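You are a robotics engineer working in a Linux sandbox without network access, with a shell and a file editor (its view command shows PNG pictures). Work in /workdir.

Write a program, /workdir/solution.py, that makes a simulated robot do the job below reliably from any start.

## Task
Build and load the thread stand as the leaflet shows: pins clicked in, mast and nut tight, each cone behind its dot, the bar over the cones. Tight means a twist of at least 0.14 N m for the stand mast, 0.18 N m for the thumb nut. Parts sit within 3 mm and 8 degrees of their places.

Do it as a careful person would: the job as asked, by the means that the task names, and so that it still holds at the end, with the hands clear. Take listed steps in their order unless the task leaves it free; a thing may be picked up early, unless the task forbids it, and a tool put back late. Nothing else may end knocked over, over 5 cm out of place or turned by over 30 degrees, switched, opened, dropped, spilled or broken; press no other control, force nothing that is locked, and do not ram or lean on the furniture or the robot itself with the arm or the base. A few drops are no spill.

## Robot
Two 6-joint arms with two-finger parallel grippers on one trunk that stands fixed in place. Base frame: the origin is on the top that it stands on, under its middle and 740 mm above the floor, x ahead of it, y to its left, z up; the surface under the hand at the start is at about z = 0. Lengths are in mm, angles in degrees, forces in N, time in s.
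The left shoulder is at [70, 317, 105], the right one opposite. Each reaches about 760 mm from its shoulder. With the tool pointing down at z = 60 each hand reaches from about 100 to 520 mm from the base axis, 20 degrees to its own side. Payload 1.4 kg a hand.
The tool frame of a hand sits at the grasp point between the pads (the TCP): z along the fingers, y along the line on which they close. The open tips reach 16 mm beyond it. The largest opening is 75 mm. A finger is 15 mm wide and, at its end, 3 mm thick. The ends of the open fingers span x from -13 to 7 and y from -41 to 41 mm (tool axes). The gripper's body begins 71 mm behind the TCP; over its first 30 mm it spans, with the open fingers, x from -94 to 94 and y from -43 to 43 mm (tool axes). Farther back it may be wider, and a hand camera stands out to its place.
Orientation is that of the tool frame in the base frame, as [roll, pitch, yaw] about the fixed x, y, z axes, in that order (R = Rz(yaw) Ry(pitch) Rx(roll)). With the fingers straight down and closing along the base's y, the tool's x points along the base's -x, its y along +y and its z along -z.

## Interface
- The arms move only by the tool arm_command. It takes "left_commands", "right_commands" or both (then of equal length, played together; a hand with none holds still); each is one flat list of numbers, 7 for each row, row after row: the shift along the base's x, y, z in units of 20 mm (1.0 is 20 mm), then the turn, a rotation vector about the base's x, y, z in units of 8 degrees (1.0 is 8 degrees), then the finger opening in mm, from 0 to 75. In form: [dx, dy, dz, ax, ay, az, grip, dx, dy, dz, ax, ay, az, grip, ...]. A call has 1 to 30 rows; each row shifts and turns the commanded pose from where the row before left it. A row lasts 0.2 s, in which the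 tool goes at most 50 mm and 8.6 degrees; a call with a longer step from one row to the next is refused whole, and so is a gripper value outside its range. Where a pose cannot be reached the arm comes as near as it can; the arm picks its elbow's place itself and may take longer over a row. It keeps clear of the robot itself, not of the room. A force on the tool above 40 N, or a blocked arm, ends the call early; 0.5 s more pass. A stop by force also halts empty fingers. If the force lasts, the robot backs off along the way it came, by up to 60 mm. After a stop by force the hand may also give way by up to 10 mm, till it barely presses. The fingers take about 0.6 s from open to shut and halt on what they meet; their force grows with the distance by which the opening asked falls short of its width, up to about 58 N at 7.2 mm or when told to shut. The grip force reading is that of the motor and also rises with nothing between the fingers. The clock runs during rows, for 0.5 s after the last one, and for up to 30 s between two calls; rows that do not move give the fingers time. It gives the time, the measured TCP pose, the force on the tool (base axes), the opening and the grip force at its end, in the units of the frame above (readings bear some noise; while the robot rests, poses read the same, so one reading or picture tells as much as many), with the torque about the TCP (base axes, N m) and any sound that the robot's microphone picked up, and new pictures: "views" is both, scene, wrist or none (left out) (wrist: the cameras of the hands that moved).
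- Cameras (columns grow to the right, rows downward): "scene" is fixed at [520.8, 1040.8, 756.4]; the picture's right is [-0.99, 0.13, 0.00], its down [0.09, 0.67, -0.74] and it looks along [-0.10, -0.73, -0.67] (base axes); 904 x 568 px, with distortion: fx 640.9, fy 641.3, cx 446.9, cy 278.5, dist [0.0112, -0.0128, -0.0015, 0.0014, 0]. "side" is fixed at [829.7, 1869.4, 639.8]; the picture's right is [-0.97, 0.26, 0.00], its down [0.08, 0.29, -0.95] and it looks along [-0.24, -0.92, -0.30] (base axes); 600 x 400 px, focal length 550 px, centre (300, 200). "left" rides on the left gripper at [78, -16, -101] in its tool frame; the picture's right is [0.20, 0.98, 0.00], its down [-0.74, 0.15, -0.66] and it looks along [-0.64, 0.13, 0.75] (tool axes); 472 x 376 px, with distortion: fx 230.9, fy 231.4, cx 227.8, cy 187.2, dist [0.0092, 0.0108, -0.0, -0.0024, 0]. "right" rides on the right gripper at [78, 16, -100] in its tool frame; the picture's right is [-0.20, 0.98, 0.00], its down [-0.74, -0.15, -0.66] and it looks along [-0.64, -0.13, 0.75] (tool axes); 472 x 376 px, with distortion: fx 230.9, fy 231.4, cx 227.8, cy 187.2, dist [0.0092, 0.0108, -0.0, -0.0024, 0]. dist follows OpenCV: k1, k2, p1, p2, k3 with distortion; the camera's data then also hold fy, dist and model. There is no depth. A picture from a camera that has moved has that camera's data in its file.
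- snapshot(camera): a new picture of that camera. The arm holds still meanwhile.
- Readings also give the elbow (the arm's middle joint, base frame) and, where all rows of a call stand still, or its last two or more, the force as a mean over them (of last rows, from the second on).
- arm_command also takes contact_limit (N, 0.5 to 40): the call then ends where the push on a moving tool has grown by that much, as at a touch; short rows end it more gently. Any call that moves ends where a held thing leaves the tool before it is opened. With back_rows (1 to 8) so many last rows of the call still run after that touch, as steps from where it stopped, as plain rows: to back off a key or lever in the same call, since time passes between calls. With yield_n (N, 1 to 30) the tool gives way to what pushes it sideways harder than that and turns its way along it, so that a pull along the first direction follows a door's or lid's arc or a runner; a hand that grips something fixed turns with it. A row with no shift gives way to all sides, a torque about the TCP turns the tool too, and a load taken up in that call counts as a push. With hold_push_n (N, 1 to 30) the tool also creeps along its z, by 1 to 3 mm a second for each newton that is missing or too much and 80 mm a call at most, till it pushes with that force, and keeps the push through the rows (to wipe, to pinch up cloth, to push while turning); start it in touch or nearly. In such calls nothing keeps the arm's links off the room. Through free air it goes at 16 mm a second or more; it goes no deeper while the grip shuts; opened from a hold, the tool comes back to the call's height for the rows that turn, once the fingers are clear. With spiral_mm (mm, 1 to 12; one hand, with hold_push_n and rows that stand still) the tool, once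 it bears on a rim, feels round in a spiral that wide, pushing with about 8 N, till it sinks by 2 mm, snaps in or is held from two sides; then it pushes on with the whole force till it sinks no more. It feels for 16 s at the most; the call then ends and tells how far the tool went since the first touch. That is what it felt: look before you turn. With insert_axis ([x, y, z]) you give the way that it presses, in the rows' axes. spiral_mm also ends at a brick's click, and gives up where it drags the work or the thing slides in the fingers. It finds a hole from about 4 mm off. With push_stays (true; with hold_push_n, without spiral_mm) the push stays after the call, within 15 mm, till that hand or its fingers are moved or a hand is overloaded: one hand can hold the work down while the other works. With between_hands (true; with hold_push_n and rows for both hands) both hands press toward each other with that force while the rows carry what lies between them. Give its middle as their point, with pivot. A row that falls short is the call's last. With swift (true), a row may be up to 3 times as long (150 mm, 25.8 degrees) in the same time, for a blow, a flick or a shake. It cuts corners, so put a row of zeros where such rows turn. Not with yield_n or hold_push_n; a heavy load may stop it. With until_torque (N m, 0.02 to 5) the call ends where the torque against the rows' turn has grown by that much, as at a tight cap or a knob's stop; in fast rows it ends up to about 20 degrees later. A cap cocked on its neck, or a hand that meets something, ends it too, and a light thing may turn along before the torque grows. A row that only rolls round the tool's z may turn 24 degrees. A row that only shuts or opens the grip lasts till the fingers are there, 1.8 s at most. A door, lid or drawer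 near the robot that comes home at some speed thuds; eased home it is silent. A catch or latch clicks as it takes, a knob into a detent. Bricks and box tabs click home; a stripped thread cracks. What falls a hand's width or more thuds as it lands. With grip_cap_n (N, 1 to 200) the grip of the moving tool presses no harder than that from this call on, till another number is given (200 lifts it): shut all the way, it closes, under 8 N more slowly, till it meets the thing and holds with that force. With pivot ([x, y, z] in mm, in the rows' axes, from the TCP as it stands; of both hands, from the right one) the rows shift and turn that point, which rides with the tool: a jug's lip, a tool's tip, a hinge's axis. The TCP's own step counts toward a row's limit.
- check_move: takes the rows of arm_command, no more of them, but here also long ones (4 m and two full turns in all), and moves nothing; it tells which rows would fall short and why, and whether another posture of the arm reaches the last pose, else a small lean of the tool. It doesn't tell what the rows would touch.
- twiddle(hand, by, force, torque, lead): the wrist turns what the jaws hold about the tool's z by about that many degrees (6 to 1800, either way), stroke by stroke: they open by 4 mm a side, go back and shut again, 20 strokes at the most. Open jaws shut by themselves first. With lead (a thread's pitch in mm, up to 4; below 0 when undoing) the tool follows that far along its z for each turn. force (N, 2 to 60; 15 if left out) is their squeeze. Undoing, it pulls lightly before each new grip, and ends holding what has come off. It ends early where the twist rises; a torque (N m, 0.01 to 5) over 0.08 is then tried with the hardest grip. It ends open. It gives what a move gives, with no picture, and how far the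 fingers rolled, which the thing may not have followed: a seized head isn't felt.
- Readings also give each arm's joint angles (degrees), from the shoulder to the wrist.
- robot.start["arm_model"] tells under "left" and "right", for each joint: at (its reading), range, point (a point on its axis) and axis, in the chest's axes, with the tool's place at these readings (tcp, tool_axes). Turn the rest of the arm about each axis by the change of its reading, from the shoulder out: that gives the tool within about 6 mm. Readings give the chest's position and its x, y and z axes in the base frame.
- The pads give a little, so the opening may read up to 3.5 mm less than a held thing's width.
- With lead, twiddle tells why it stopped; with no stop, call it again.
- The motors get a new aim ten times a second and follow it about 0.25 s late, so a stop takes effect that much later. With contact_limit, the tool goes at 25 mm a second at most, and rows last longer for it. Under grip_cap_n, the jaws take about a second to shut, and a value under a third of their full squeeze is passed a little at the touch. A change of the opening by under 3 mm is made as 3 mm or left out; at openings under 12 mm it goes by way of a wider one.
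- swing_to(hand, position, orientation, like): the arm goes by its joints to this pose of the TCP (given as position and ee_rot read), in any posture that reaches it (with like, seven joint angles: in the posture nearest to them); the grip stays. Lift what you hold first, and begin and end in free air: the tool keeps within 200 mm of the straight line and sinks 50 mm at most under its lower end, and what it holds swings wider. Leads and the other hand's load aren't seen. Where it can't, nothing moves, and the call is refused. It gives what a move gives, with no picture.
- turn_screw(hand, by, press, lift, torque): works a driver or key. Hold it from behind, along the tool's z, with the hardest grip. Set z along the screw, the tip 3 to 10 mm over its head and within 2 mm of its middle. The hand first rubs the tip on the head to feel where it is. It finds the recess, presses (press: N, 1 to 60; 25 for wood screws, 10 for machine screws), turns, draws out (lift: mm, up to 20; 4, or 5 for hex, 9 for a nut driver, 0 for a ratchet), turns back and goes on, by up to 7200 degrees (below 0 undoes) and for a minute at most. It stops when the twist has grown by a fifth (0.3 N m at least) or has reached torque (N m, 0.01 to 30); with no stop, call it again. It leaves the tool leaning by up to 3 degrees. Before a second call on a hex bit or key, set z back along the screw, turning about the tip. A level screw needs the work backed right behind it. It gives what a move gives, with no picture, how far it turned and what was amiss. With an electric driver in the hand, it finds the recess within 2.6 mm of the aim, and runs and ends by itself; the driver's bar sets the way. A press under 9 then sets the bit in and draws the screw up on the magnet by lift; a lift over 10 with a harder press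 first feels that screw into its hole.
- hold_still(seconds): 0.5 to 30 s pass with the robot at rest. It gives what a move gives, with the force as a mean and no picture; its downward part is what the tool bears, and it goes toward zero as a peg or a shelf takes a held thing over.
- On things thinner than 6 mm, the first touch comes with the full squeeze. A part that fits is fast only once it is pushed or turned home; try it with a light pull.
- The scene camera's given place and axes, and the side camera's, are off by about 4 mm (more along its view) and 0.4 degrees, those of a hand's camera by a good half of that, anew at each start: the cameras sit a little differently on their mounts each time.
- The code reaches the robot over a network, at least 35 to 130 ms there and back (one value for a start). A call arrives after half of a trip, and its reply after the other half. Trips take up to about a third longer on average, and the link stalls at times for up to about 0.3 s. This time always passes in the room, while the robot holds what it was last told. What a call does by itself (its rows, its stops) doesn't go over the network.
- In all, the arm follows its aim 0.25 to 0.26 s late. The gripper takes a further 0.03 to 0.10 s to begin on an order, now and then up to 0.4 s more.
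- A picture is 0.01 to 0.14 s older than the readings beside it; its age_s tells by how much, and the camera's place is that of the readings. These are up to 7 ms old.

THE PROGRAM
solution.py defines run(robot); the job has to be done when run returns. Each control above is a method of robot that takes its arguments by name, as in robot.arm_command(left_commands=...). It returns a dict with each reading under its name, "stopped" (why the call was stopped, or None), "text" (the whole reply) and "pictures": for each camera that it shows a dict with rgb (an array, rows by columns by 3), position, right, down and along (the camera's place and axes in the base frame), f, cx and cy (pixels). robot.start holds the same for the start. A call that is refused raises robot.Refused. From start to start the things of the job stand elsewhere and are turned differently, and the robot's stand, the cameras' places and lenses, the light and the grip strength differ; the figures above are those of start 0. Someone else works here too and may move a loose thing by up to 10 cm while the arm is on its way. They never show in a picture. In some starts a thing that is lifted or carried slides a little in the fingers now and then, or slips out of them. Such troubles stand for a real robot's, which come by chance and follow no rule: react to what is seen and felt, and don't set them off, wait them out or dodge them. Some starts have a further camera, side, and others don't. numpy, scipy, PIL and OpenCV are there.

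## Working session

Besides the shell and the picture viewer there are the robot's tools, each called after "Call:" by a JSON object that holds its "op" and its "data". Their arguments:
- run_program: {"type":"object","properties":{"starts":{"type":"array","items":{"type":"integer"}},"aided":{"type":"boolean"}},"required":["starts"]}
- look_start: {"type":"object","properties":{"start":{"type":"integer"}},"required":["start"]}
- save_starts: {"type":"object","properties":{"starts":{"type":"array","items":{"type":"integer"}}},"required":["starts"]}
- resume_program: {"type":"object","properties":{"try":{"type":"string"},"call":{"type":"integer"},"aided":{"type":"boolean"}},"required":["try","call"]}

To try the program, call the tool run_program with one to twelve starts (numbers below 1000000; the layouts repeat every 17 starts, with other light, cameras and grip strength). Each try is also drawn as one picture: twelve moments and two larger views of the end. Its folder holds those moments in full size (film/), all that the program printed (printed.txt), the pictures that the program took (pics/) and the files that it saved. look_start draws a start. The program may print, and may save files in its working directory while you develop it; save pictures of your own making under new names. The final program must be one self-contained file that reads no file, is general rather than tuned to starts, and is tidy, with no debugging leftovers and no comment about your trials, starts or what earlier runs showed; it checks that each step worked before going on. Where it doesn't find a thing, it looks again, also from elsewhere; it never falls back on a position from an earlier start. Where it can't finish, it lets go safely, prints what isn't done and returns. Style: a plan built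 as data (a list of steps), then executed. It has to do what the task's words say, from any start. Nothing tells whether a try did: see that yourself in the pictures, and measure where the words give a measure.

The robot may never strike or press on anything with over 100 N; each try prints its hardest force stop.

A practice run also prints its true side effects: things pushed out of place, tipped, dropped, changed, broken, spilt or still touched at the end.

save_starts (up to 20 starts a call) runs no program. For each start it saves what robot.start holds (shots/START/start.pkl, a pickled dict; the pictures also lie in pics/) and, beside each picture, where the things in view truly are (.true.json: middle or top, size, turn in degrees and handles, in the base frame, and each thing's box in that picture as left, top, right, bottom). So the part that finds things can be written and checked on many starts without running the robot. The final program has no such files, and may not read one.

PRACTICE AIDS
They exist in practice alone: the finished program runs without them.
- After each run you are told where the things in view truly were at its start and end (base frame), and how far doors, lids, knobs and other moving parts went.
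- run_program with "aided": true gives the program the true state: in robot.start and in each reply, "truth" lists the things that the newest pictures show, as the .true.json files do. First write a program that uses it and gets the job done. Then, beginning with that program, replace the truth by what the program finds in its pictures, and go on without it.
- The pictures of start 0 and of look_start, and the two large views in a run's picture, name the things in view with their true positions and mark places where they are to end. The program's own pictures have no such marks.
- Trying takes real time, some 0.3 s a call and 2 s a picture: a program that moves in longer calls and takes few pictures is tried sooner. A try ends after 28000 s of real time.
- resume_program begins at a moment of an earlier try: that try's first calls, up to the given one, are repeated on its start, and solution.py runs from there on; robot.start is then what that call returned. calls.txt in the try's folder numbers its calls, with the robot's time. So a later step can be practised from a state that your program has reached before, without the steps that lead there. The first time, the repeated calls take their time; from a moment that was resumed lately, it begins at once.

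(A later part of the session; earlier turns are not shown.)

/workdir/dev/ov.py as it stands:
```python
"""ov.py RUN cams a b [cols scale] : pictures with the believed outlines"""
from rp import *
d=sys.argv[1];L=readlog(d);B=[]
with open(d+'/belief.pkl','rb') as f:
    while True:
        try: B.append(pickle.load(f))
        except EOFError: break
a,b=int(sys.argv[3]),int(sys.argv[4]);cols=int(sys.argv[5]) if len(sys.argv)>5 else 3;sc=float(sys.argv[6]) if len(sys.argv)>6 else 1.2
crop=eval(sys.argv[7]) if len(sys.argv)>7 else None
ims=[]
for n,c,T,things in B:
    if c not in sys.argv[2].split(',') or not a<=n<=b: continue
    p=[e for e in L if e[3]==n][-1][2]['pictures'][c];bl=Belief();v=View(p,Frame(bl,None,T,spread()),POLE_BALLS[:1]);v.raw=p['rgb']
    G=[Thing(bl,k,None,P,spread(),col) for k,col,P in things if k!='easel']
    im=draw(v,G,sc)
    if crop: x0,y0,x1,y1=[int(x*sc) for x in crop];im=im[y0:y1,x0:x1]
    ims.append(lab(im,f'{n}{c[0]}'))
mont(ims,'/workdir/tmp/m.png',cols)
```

```bash
cd /workdir && cat dev/src/80_hands.py dev/src/90_plan.py
```

```text
# ---------------------------------------------------------------- taking and putting

HOVER = 16.0  # how far above the mouth of its guide a part is brought
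SLID = 3.5  # a part that has moved farther in the fingers has lost its place there
# Where to try next when a part has come down on the rim of its guide: ahead of the hand, which its
# camera judges worst, and to its left.
PROBES = [(0, 0), (-1.5, 0), (1.5, 0), (0, 0), (-3, 0), (3, 0), (0, 1.6), (0, -1.6), (-1.8, 1.6),
          (1.8, -1.6), (1.8, 1.6), (-1.8, -1.6), (-4.5, 0), (4.5, 0)]


class Handler(Surveyor):
    """Takes things, brings them to their places by sight and by touch, and lets them go."""

    def grasp(self, thing, reach):
        arm = reach.arm

        def goal(part=0.0):
            return shifted(reach.tool(thing), part * reach.standoff)

        if not self.other(arm).parked:
            self.make_way(self.other(arm), arm.sweep(arm.angles_for(goal(1))[0]))
        self.travel(arm, arm.angles_for(goal(1))[0], reach.gap)
        self.expect(arm, thing)
        self.settle(arm, goal(1), 5, 8)
        self.steer(arm, goal(0.35))
        self.expect(arm, thing)
        self.steer(arm, goal())
        self.expect(arm, thing, 0.3)
        self.settle(arm, goal(), 2, 2.2)
        self.close_on(reach, thing, reach.grip.squeeze)
        thing.hand_over(arm.tool)
        arm.held, arm.spin, arm.pinch = thing, reach.spin, inv(thing.value)[2, 3]
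        self.belief.loosen(thing.index, spread(1, 0.3, 1, bool(thing.shape.slabs)))
        self.centre_in_hand(arm)

    def take(self, thing, reach):
        arm = reach.arm
        self.grasp(thing, reach)
        T = arm.tool.pose()
        self.steer(arm, shifted(T, LIFT * UP + reach.grip.drawback * np.cross(UP, T[:3, 1])), push=0)
        arm.doubt += 2
        self.check_hold(arm)
        if arm.slide() > SLID:
            self.steer(arm, shifted(arm.tool.pose(), arm.slide() * UP), push=0)

    def expect(self, arm, thing, needed=0.45):
        """Make sure that the hand's camera shows a thing where it is believed to be."""
        count, share = self.look(arm.side).support.get(thing, (0, 0))
        if count >= 10 and share < needed * thing.plainness:
            raise Astray(thing)

    def close_on(self, reach, thing, squeeze):
        arm = reach.arm
        self.set_grip(arm, 0, grip_cap_n=squeeze)
        note("closed", thing.name, arm.gap, inv(thing.pose()) @ arm.tool.pose())  # DBG
        if not -6 < arm.gap - reach.grip.width < 0.1 * reach.grip.width:
            raise Astray(thing)

    def check_hold(self, arm):
        """Look whether the thing is still in the hand and where, and the plate still in its place."""
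        thing = arm.held
        if arm.gap < GRIPS[thing.kind].width - 8:
            raise Slipped(thing)
        self.belief.loosen(thing.index, spread(z=0.5))
        view = self.look(arm.side)
        note("inhand", inv(thing.value), arm.gap, "%d/%.2f" % view.support.get(thing))  # DBG
        count, share = view.support.get(self.plate, (0, 0))
        if count >= 60 and share < 0.35 * self.plate.plainness:
            raise Astray(self.plate)

    def holding_at(self, reach, height=0.0, aside=(0, 0, 0)):
        """The tool's pose that has the held thing at some height over its place."""
        arm = reach.arm
        T = reach.place.pose() @ pose(aside, yaw=reach.spin - arm.spin)
        return shifted(T, height * UP) @ inv(arm.held.value)

    def offset(self, reach):
        """Where the held thing's foot is, seen from its place, with z up."""
        T = reach.place.pose()
        return carry(inv(pose(T[:3, 3]) if lying(T) else T), reach.arm.held.at())

    def bring(self, reach, height):
        arm = reach.arm
        self.travel(arm, arm.angles_for(self.holding_at(reach, height))[0])
        self.check_hold(arm)

    def second_opinion(self, reach):
        """Let the other cameras see how the held thing stands to its place."""
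        arm, thing = reach.arm, reach.arm.held
        self.belief.loosen(thing.index, spread(3, 2, 2.5))
        self.centre_in_hand(arm)
        self.look("scene")
        points = np.vstack([thing.at(), reach.place.pose()[:3, 3]])
        self.overlook([self.other(arm)], points, np.ones(2))
        self.busy = arm
        self.check_hold(arm)

    def enter(self, reach, mouth):
        """Bring the held thing into the mouth of its guide. If it has slid in the fingers or does
        not go in at the first few tries, it gets a look from the side."""
        arm = reach.arm
        self.bring(reach, mouth + HOVER)
        if arm.slide() < SLID and self.probe(reach, mouth, PROBES[:3]):
            return
        self.steer(arm, self.holding_at(reach, mouth + HOVER))
        self.second_opinion(reach)
        self.bring(reach, mouth + HOVER)
        if not self.probe(reach, mouth, PROBES):
            raise Trouble(f"the {arm.held.name} did not find its way in")

    def probe(self, reach, mouth, spots):
        """Lower the held thing at one spot after the other; returns whether it went in."""
        arm, thing, self.sounds = reach.arm, reach.arm.held, ""
        self.steer(arm, self.holding_at(reach, mouth + 8))
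        self.check_hold(arm)
        for ahead, left in spots:
            aside = ahead * towards(reach.spin) + left * towards(reach.spin + 90)
            for _ in range(4):
                self.alight(arm, self.holding_at(reach, mouth + 4.5, aside))
                if norm((self.offset(reach) - aside)[:2]) < 1.1:
                    break
            before = self.offset(reach)  # DBG
            here, below = arm.angles_for(np.array([self.holding_at(reach, z, aside)
                                                   for z in (self.offset(reach)[2], mouth - 8)]))
            self.proceed(arm, arm.aim + np.outer(np.linspace(0.2, 1, 5), below - here))
            felt = self.offset(reach)  # DBG
            self.check_hold(arm)
            depth = mouth - self.offset(reach)[2]
            R = rot(-UP * reach.spin * DEG)  # DBG
            note("probe", thing.kind, (ahead, left), R @ before - mouth * UP, R @ felt - mouth * UP, R @ self.offset(reach) - mouth * UP, arm.force[2])  # DBG
            if depth > 2.4:
                return True
            if depth < -2:
                thing.value = thing.value @ pose(depth * UP)
            self.steer(arm, self.holding_at(reach, mouth + 7), push=0)
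        return False

    def lower(self, reach):
        """Go on down, in short steps, till the held thing bears on something."""
        height = self.offset(reach)[2]
        for _ in range(12):
            goal = max(height - 12, -2)
            self.steer(reach.arm, self.holding_at(reach, goal), 8, push=0)
            before, height = height, self.offset(reach)[2]
            note("lower", self.offset(reach), reach.arm.force)  # DBG
            if height < 1.5 or height > (before + goal) / 2:
                return

    def settle_in(self, reach, height, sigma):
        """From now on the held thing counts as standing at its place."""
        arm, place = reach.arm, reach.place
        arm.held.put(place.parent, place.value @ pose(height * UP), sigma)
        arm.held, arm.doubt = None, arm.doubt + 2

    def let_go(self, reach):
        arm = reach.arm
        if arm.grip == 0:
            self.relax(arm)
            self.set_grip(arm, reach.grip.loose)
        arm.refuge = shifted(arm.tool.pose(), reach.standoff)
        self.steer(arm, arm.refuge)

    def set_down(self, reach, mouth=0.0):
        """Put the held thing on the table, or into a socket that is so deep."""
        if mouth:
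            self.enter(reach, mouth)
            self.lower(reach)
            self.settle_in(reach, self.offset(reach)[2], spread(0.4, 1.5, 0.5))
        else:
            self.bring(reach, 25)
            self.lower(reach)
            self.settle_in(reach, 0, spread(3, 0.1, 0.03, 2))
        self.let_go(reach)
        self.look(reach.arm.side)

    def drop_gently(self, arm):
        """Lower the held thing till it touches whatever is below, and open the hand."""
        for height in np.arange(arm.held.at()[2], -5, -20.0):
            if self.play(arm, self.line(arm, shifted(arm.tool.pose(), -min(height + 5, 20) * UP)),
                         contact_limit=12):
                break
        arm.held.hand_over(self.table)
        arm.held, arm.refuge = None, None
        self.back_off(arm)

    def back_off(self, arm):
        """Stop pressing, open an empty hand and go back to free air."""
        self.relax(arm)
        if not arm.held and arm.grip < arm.gap - 2:
            self.set_grip(arm, arm.gap + 20)
        with contextlib.suppress(Trouble):
            self.steer(arm, shifted(arm.tool.pose(), 40 * UP) if arm.refuge is None else arm.refuge)


# ---------------------------------------------------------------- the plan

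@dataclass(frozen=True)
class Step:
    """A part and its place on the plate."""
    kind: str
    foot: tuple  # in the plate's frame
    mouth: float  # how far above its place the part meets what guides it there
    fastening: str = None
    dot: int = None  # the dot whose colour the part has to have

    def __str__(self):
        return f"the {self.kind} at {self.foot[1]:.0f} mm along the row"


PIN_FOOT, FLANGE = 16.0, 4.0
PIN_TOP, BAR_FOOT = PIN_FOOT + PIN_LENGTH, BOSS_TOP + MAST_SHOULDER
PLAN = [
    Step("mast", (ROW_X, 0, BOSS_TOP), STUD_TOP - BOSS_TOP, "screw"),
    *(Step("pin", (ROW_X, y, PIN_FOOT), BOSS_TOP - PIN_FOOT, "click") for y in STATIONS),
    *(Step("holder", (ROW_X, y, BOSS_TOP), PIN_TOP - BOSS_TOP) for y in STATIONS),
    *(Step("cone", (ROW_X, STATIONS[k], BOSS_TOP + FLANGE), PIN_TOP - BOSS_TOP - FLANGE, "centre", k)
      for k in (1, 2, 0, 3)),
    Step("bar", (ROW_X, 0, BAR_FOOT), MAST_LENGTH - MAST_SHOULDER, "swivel"),
    Step("nut", (ROW_X, 0, BAR_FOOT + 10), MAST_LENGTH - MAST_SHOULDER - 10, "screw"),
    Step("cushion", (RING_X, 0, PLATE_TOP), 7.2),
]
ATTEMPTS = 8


class Job(Builder):
    """Carries out the plan."""

    def __init__(self, robot):
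        super().__init__(robot)
        self.carry, self.source = None, None  # the carry under way, and where its thing came from
        self.fastened, self.done = set(), set()  # steps before and after their inspection

    def part_at(self, step):
        """The part that is believed to be at a step's place, if any."""
        return next((t for t in self.things if t.kind == step.kind and t.parent is self.plate
                     and norm(t.value[:2, 3] - step.foot[:2]) < 15), None)

    def seat_reaches(self, step, thing):
        """The reaches for putting a part at its place; a fallen cone is stood on the table first."""
        if thing.kind == "cone" and lying(thing.pose()):
            spots = itertools.islice(free_spots(self, thing, (), pose()), 25)
            return puts(self, thing, grip_for(thing), spots)
        if thing.parent is self.plate:
            yaws = [bearing(thing.value[:3, 0])]
        else:
            yaws = range(0, 180, 15) if step.fastening == "swivel" else [0]
        places = [Fixed(self.plate, self.plate.pose() @ pose(step.foot, yaw=yaw)) for yaw in yaws]
        return puts(self, thing, grip_for(thing), places, step.mouth + HOVER,
                    30 * (step.fastening == "screw"))

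    def choose(self, step, later):
        """The carry for a step that leaves the best ones for the later steps of its kind; if none
        is good, the first carry of a relay."""
        colour = None if step.dot is None else self.dots[step.dot]
        parts = [t for t in self.all(step.kind, colour) if t.parent is not self.plate]
        steps = [step] + [s for s in later if (s.kind, s.dot) == (step.kind, step.dot)]
        parts = [t for t in parts if lying(t.pose())][:1] or parts
        if not parts:
            raise Trouble(f"there is no {step.kind} left")
        seats = [self.seat_reaches(s, parts[0]) for s in steps]
        carries = [[best_carry(part, reach, seat) for seat in seats] for part, reach in
                   ((part, takes(self, part, grip_for(part), part)) for part in parts)]
        order = max(itertools.permutations(carries, min(len(parts), len(steps))),
                    key=lambda rows: sum(np.clip(row[k].merit, -8, 9) for k, row in enumerate(rows)))
        best = order[0][0]
        merit, thing = best.merit, best.thing
        if merit < 0 and thing.parent is self.table:
            merit, best = max((merit + 3, best), relay(self, thing, seats[0]), key=lambda entry: entry[0])
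        if merit < -25:
            raise Blocked(f"no arm can bring the {step.kind} to its place", thing)
        return best

    def pick_up(self, step, later):
        self.review()
        self.carry = carry = self.choose(step, later)
        self.source = Fixed(carry.thing.parent, carry.thing.pose())
        note("CARRY", carry.thing.name, carry.merit, carry.take.arm.side, carry.take.lean, carry.take.spin, carry.put.spin, carry.put.place.pose())  # DBG
        self.take(carry.thing, carry.take)

    def give_back(self):
        """Put the held thing where it came from."""
        self.set_down(replace(self.carry.take, place=self.source),
                      (RACK_TOP - RACK_FLOOR) * (self.source.parent is self.rack))

    def take_anew(self, step, thing):
        """Grasp a part that is at its place but not yet fastened there."""
        options = self.seat_reaches(step, thing)
        self.carry = best_carry(thing, options, options)
        reach, self.source = self.carry.take, self.carry.take.place
        if reach.merit < -25:
            raise Trouble(f"no arm can get at the {thing.name}")
        note("ANEW", thing.name, reach.merit, reach.lean, thing.value)  # DBG
        self.grasp(thing, reach)

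    def fasten(self, step, reach, thing):
        self.lower(reach)
        if step.kind == "mast" and self.source.parent is not self.plate and self.offset(reach)[2] < 2.2:
            raise Trouble("the mast has gone down beside its stud")
        if step.fastening == "click":
            self.click(reach)
        if step.fastening == "centre":
            self.centre(reach)
        height = self.offset(reach)[2] if step.fastening == "screw" else 0
        play = 1.2 if step.fastening == "centre" else 0.4
        self.settle_in(reach, height, spread(play, 1.5, 0.5, 3 * bool(thing.shape.slabs)))
        if step.fastening == "screw":
            self.screw(reach, thing, step.foot[2])
        if step.fastening == "click" and "snap" not in self.sounds:
            raise Trouble(f"the {thing.name} did not click")
        self.fastened.add(step)
        self.let_go(reach)

    def inspect(self, step, thing):
        """Make sure by sight that a part sits at its place."""
        view = self.look(self.busy.side)
        for _ in range(3):
            self.reconsider(view, [thing], thing, spread(z=10), 0.12)
            count, share = view.support[thing]
            note("MOUNTED", thing.name, thing.value, count, share)  # DBG
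            if count >= 15 and share > 0.55 * thing.plainness:
                break
            view = self.overlook(list(self.arms.values()), thing.at([thing.shape.height * UP]), [1.0])
        else:
            raise Astray(thing)
        if norm(thing.value[:3, 3] - step.foot) > 2.7:
            self.fastened.discard(step)
            self.sounds = ""
            raise Trouble(f"the {thing.name} does not sit right")

    def perform(self, step, later):
        """Do a step, or what is left of it."""
        while step not in self.fastened or not self.part_at(step):
            self.fastened.discard(step)
            if self.part_at(step):
                self.take_anew(step, self.part_at(step))
            else:
                if not (self.carry and self.carry.put.arm.held):
                    self.pick_up(step, later)
                reach = self.carry.put
                mouth = step.mouth * (reach.place.parent is self.plate)
                if not mouth or reach.grip is not GRIPS[step.kind]:
                    self.set_down(reach, mouth)
                    continue
                self.enter(reach, mouth)
            self.fasten(step, self.carry.put, self.carry.thing)
        self.inspect(step, self.part_at(step))
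        if step.fastening == "swivel":
            self.swivel(self.part_at(step))
        self.done.add(step)

    def recover(self, trouble):
        """Get the hand into free air, and find what has gone astray."""
        note("TROUBLE", trouble)  # DBG
        arm = self.busy
        if isinstance(trouble, Slipped):
            trouble.thing.hand_over(self.table)
            arm.held = None
        if trouble.thing:
            self.lost = self.rack if trouble.thing.parent is self.rack else trouble.thing
        self.back_off(arm)
        if isinstance(trouble, Blocked) and arm.held:
            self.give_back()
        if self.lost:
            thing, before = self.lost, self.lost.at()
            places = [Fixed(thing.parent, thing.pose())]
            if self.carry and self.carry.thing is thing:
                places += [self.source, self.carry.put.place]
            self.seek(thing, [place for place in places if place.parent is not self.table])
            if isinstance(trouble, Astray) and norm(thing.at() - before) < 4:
                trouble.thing.plainness *= 0.6

    def achieve(self, step, later):
        trouble = None
        for _ in range(ATTEMPTS):
            try:
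                if trouble:
                    self.recover(trouble)
                return self.perform(step, later)
            except Trouble as new:
                trouble = new
        raise trouble

    def work_off(self, pending):
        """Do steps in their order; one whose part is hemmed in waits for the others of its kind."""
        postponed = set()
        while pending:
            step = pending.pop(0)
            checkpoint(self)  # DBG
            try:
                self.achieve(step, pending)
            except Blocked:
                peers = sum(other.kind == step.kind for other in pending)
                if not peers or step in postponed or any(arm.held for arm in self.arms.values()):
                    raise
                postponed.add(step)
                pending.insert(peers, step)

    def audit(self, plan):
        """Look the finished stand over; if the nut has dragged the bar along, both are to do again."""
        bar, = self.all("bar")
        self.belief.loosen(bar.index, spread(yaw=5))
        self.look("scene")
        holes = bar.at([(0, y, 0) for y in STATIONS])
        self.overlook(list(self.arms.values()), holes, np.ones(len(holes)))
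        note("AUDIT", self.skew(bar))  # DBG
        if abs(self.skew(bar)) > 6:
            self.done -= {step for step in plan if step.kind in ("bar", "nut")}
            self.fastened -= {step for step in plan if step.kind == "nut"}

    def stand_back(self):
        """Give back what a hand still holds, and draw both hands away."""
        for arm in self.arms.values():
            with contextlib.suppress(Trouble):
                if arm.held:
                    self.back_off(arm)
                    self.give_back()
            with contextlib.suppress(Trouble):
                if arm.held:
                    self.drop_gently(arm)
                if arm.refuge is not None:
                    self.back_off(arm)
                built = [t.at() for t in self.things if t.parent is self.plate]
                self.make_way(arm, np.vstack([self.other(arm).balls()[:, :3], *built]))

    def execute(self, plan):
        try:
            self.survey()
            for _ in range(3):
                self.work_off([step for step in plan if step not in self.done])
                self.audit(plan)
                if self.done == set(plan):
                    break
        except Trouble as trouble:
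            note("GIVING UP", trouble)  # DBG
            print(f"Giving up: {trouble}.")
        finally:
            self.stand_back()
            undone = [str(step) for step in plan if step not in self.done]
            print("Not done: " + "; ".join(undone) if undone else "The thread stand is built and loaded.")


def run(robot):
    Job(robot).execute(PLAN)
```

View /workdir/runs/028_start66/film.png

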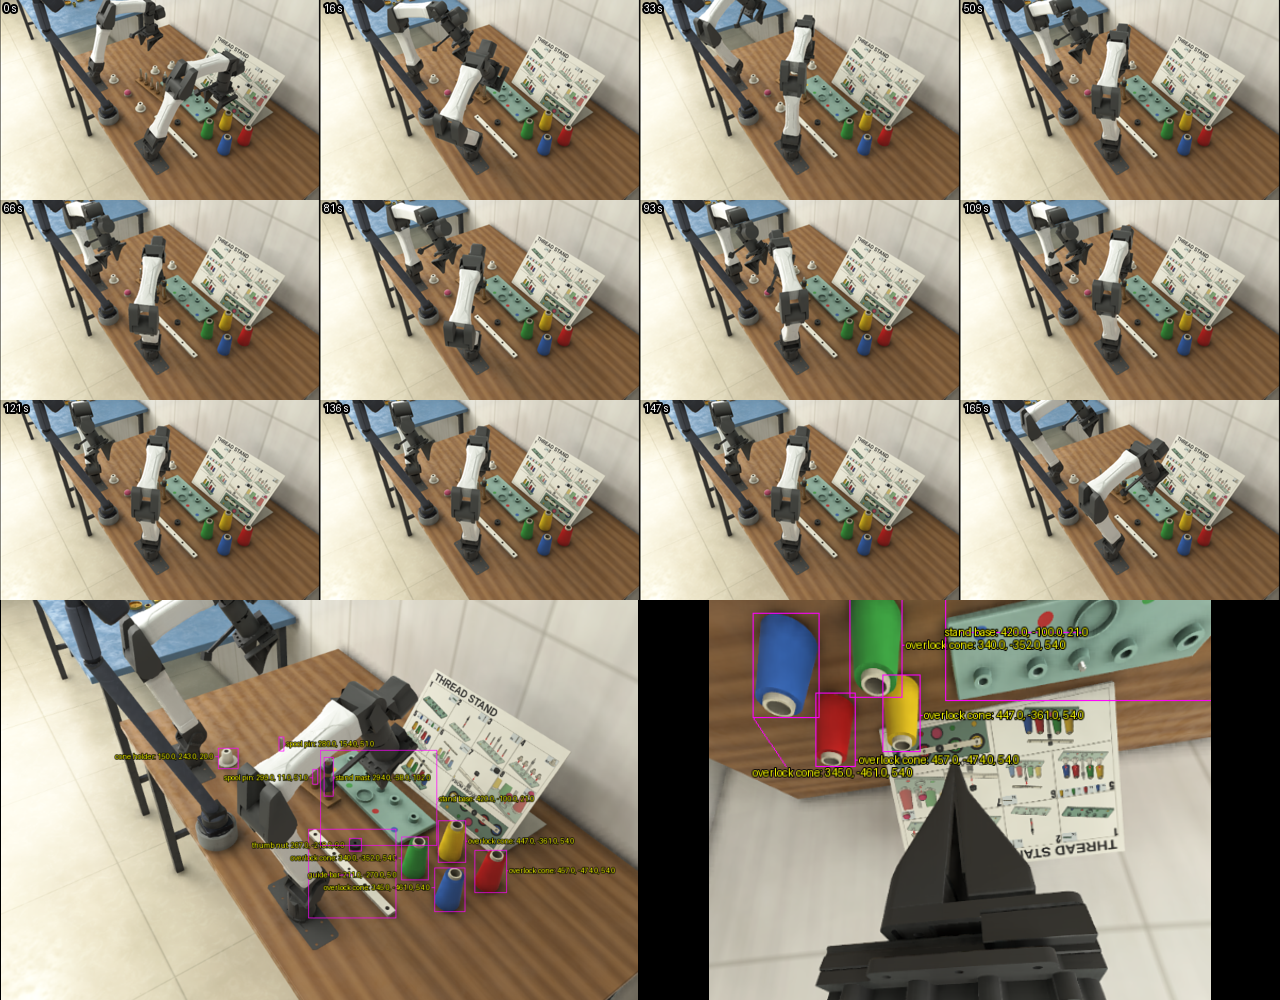

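```bash
cd /workdir && export OMP_NUM_THREADS=1 && PYTHONPATH=dev python3 dev/ov.py runs/028_start66 right,left 13 42 4 0.9; sed -n 14,24p runs/028_start66/calls.txt | cut -c1-260
```

```text
14 25.8 s arm_command
15 25.9 s snapshot
16 27.7 s arm_command
17 30.1 s arm_command
18 30.8 s arm_command
19 33.0 s arm_command
20 37.6 s hold_still
21 37.7 s snapshot
22 37.9 s snapshot
23 42.1 s arm_command
24 42.2 s snapshotTraceback (most recent call last):
  File "/workdir/dev/ov.py", line 2, in <module>
    from rp import *
  File "/workdir/dev/rp.py", line 2, in <module>
    from vt import *
  File "/workdir/dev/vt.py", line 3, in <module>
    from sol import *
  File "/workdir/dev/sol.py", line 13, in <module>
    import cv2
ModuleNotFoundError: No module named 'cv2'
```

View /workdir/tmp/m.png

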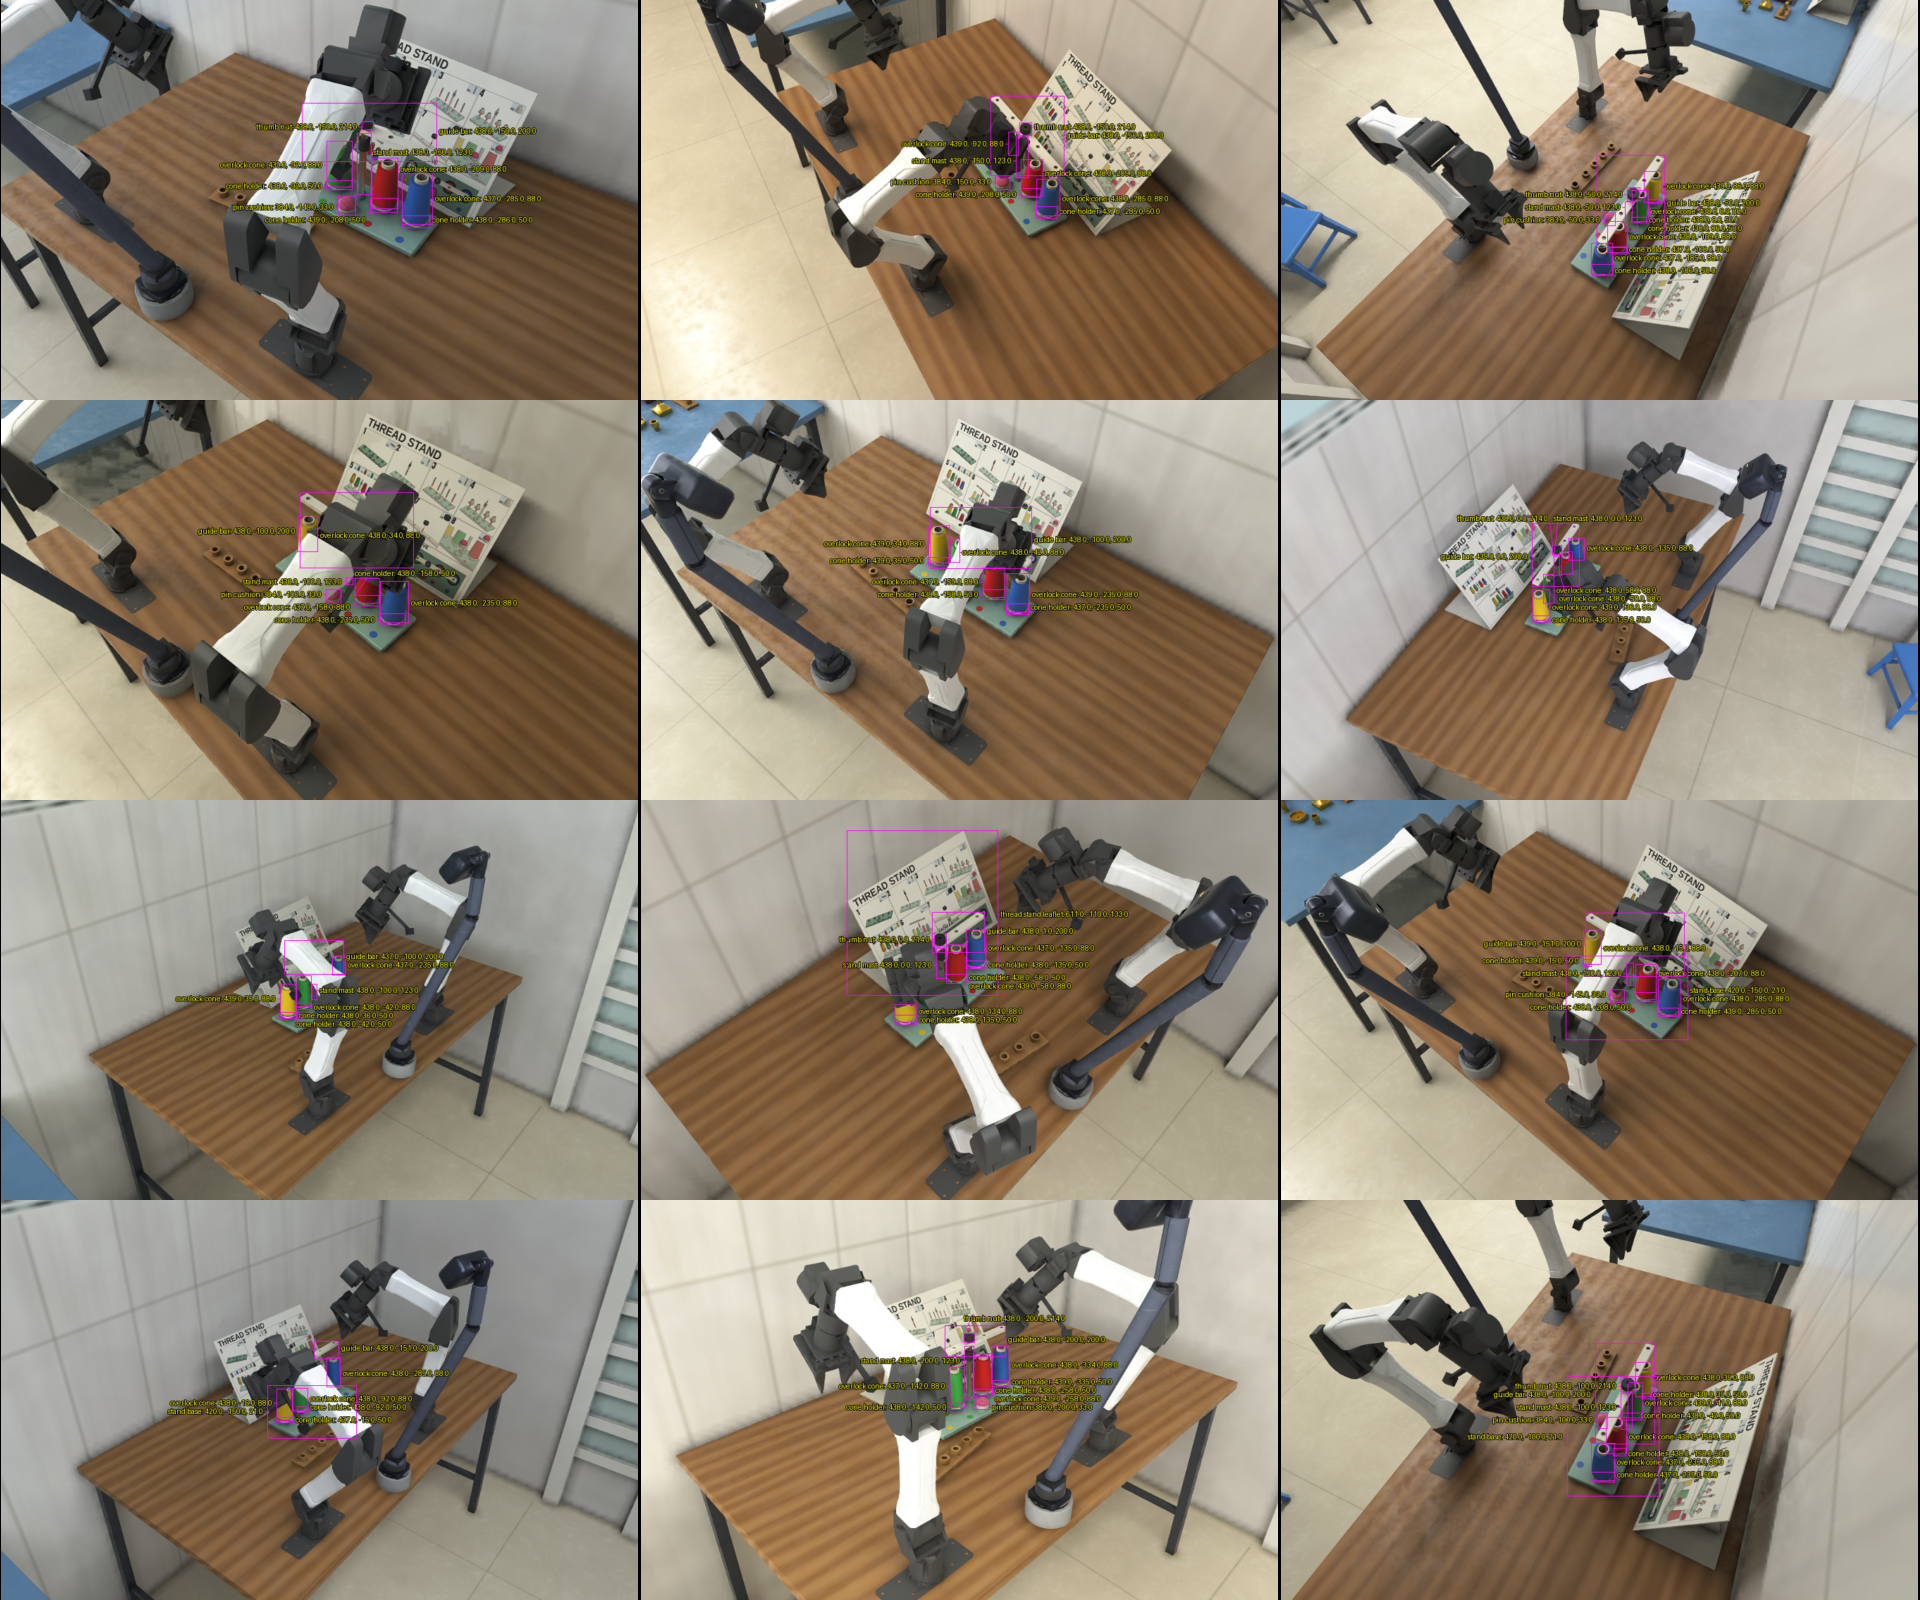

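```bash
cd /workdir && export OMP_NUM_THREADS=1 && python3 dev/ov.py runs/028_start66 right 13 42 3 1.1
```

```text
(no output)
```

View /workdir/tmp/m.png

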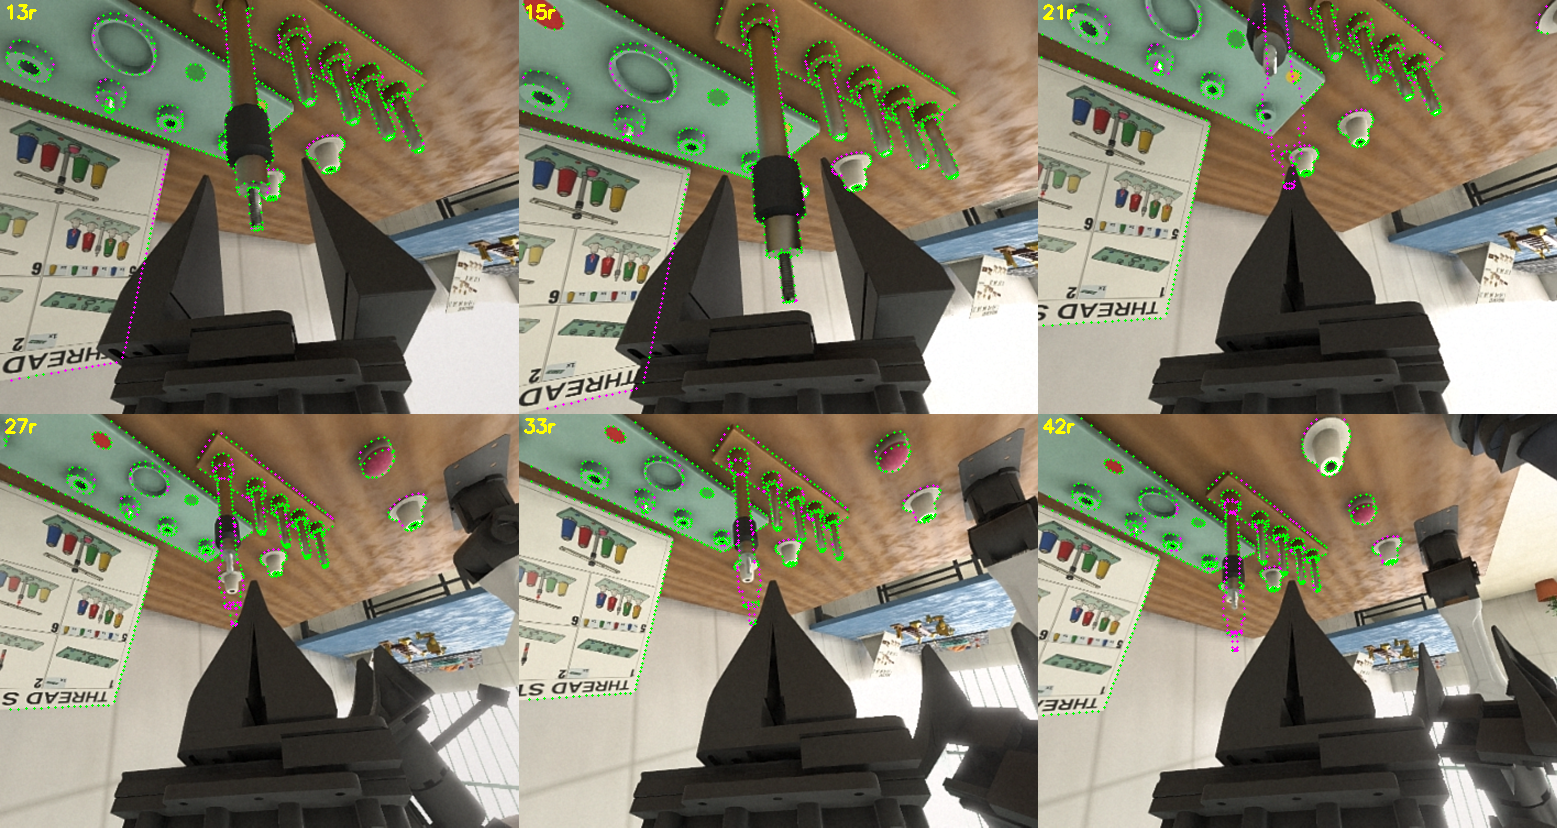

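```bash
cd /workdir && export OMP_NUM_THREADS=1 && python3 dev/ov.py runs/028_start76 left 15 74 4 1.0
```

```text
(no output)
```

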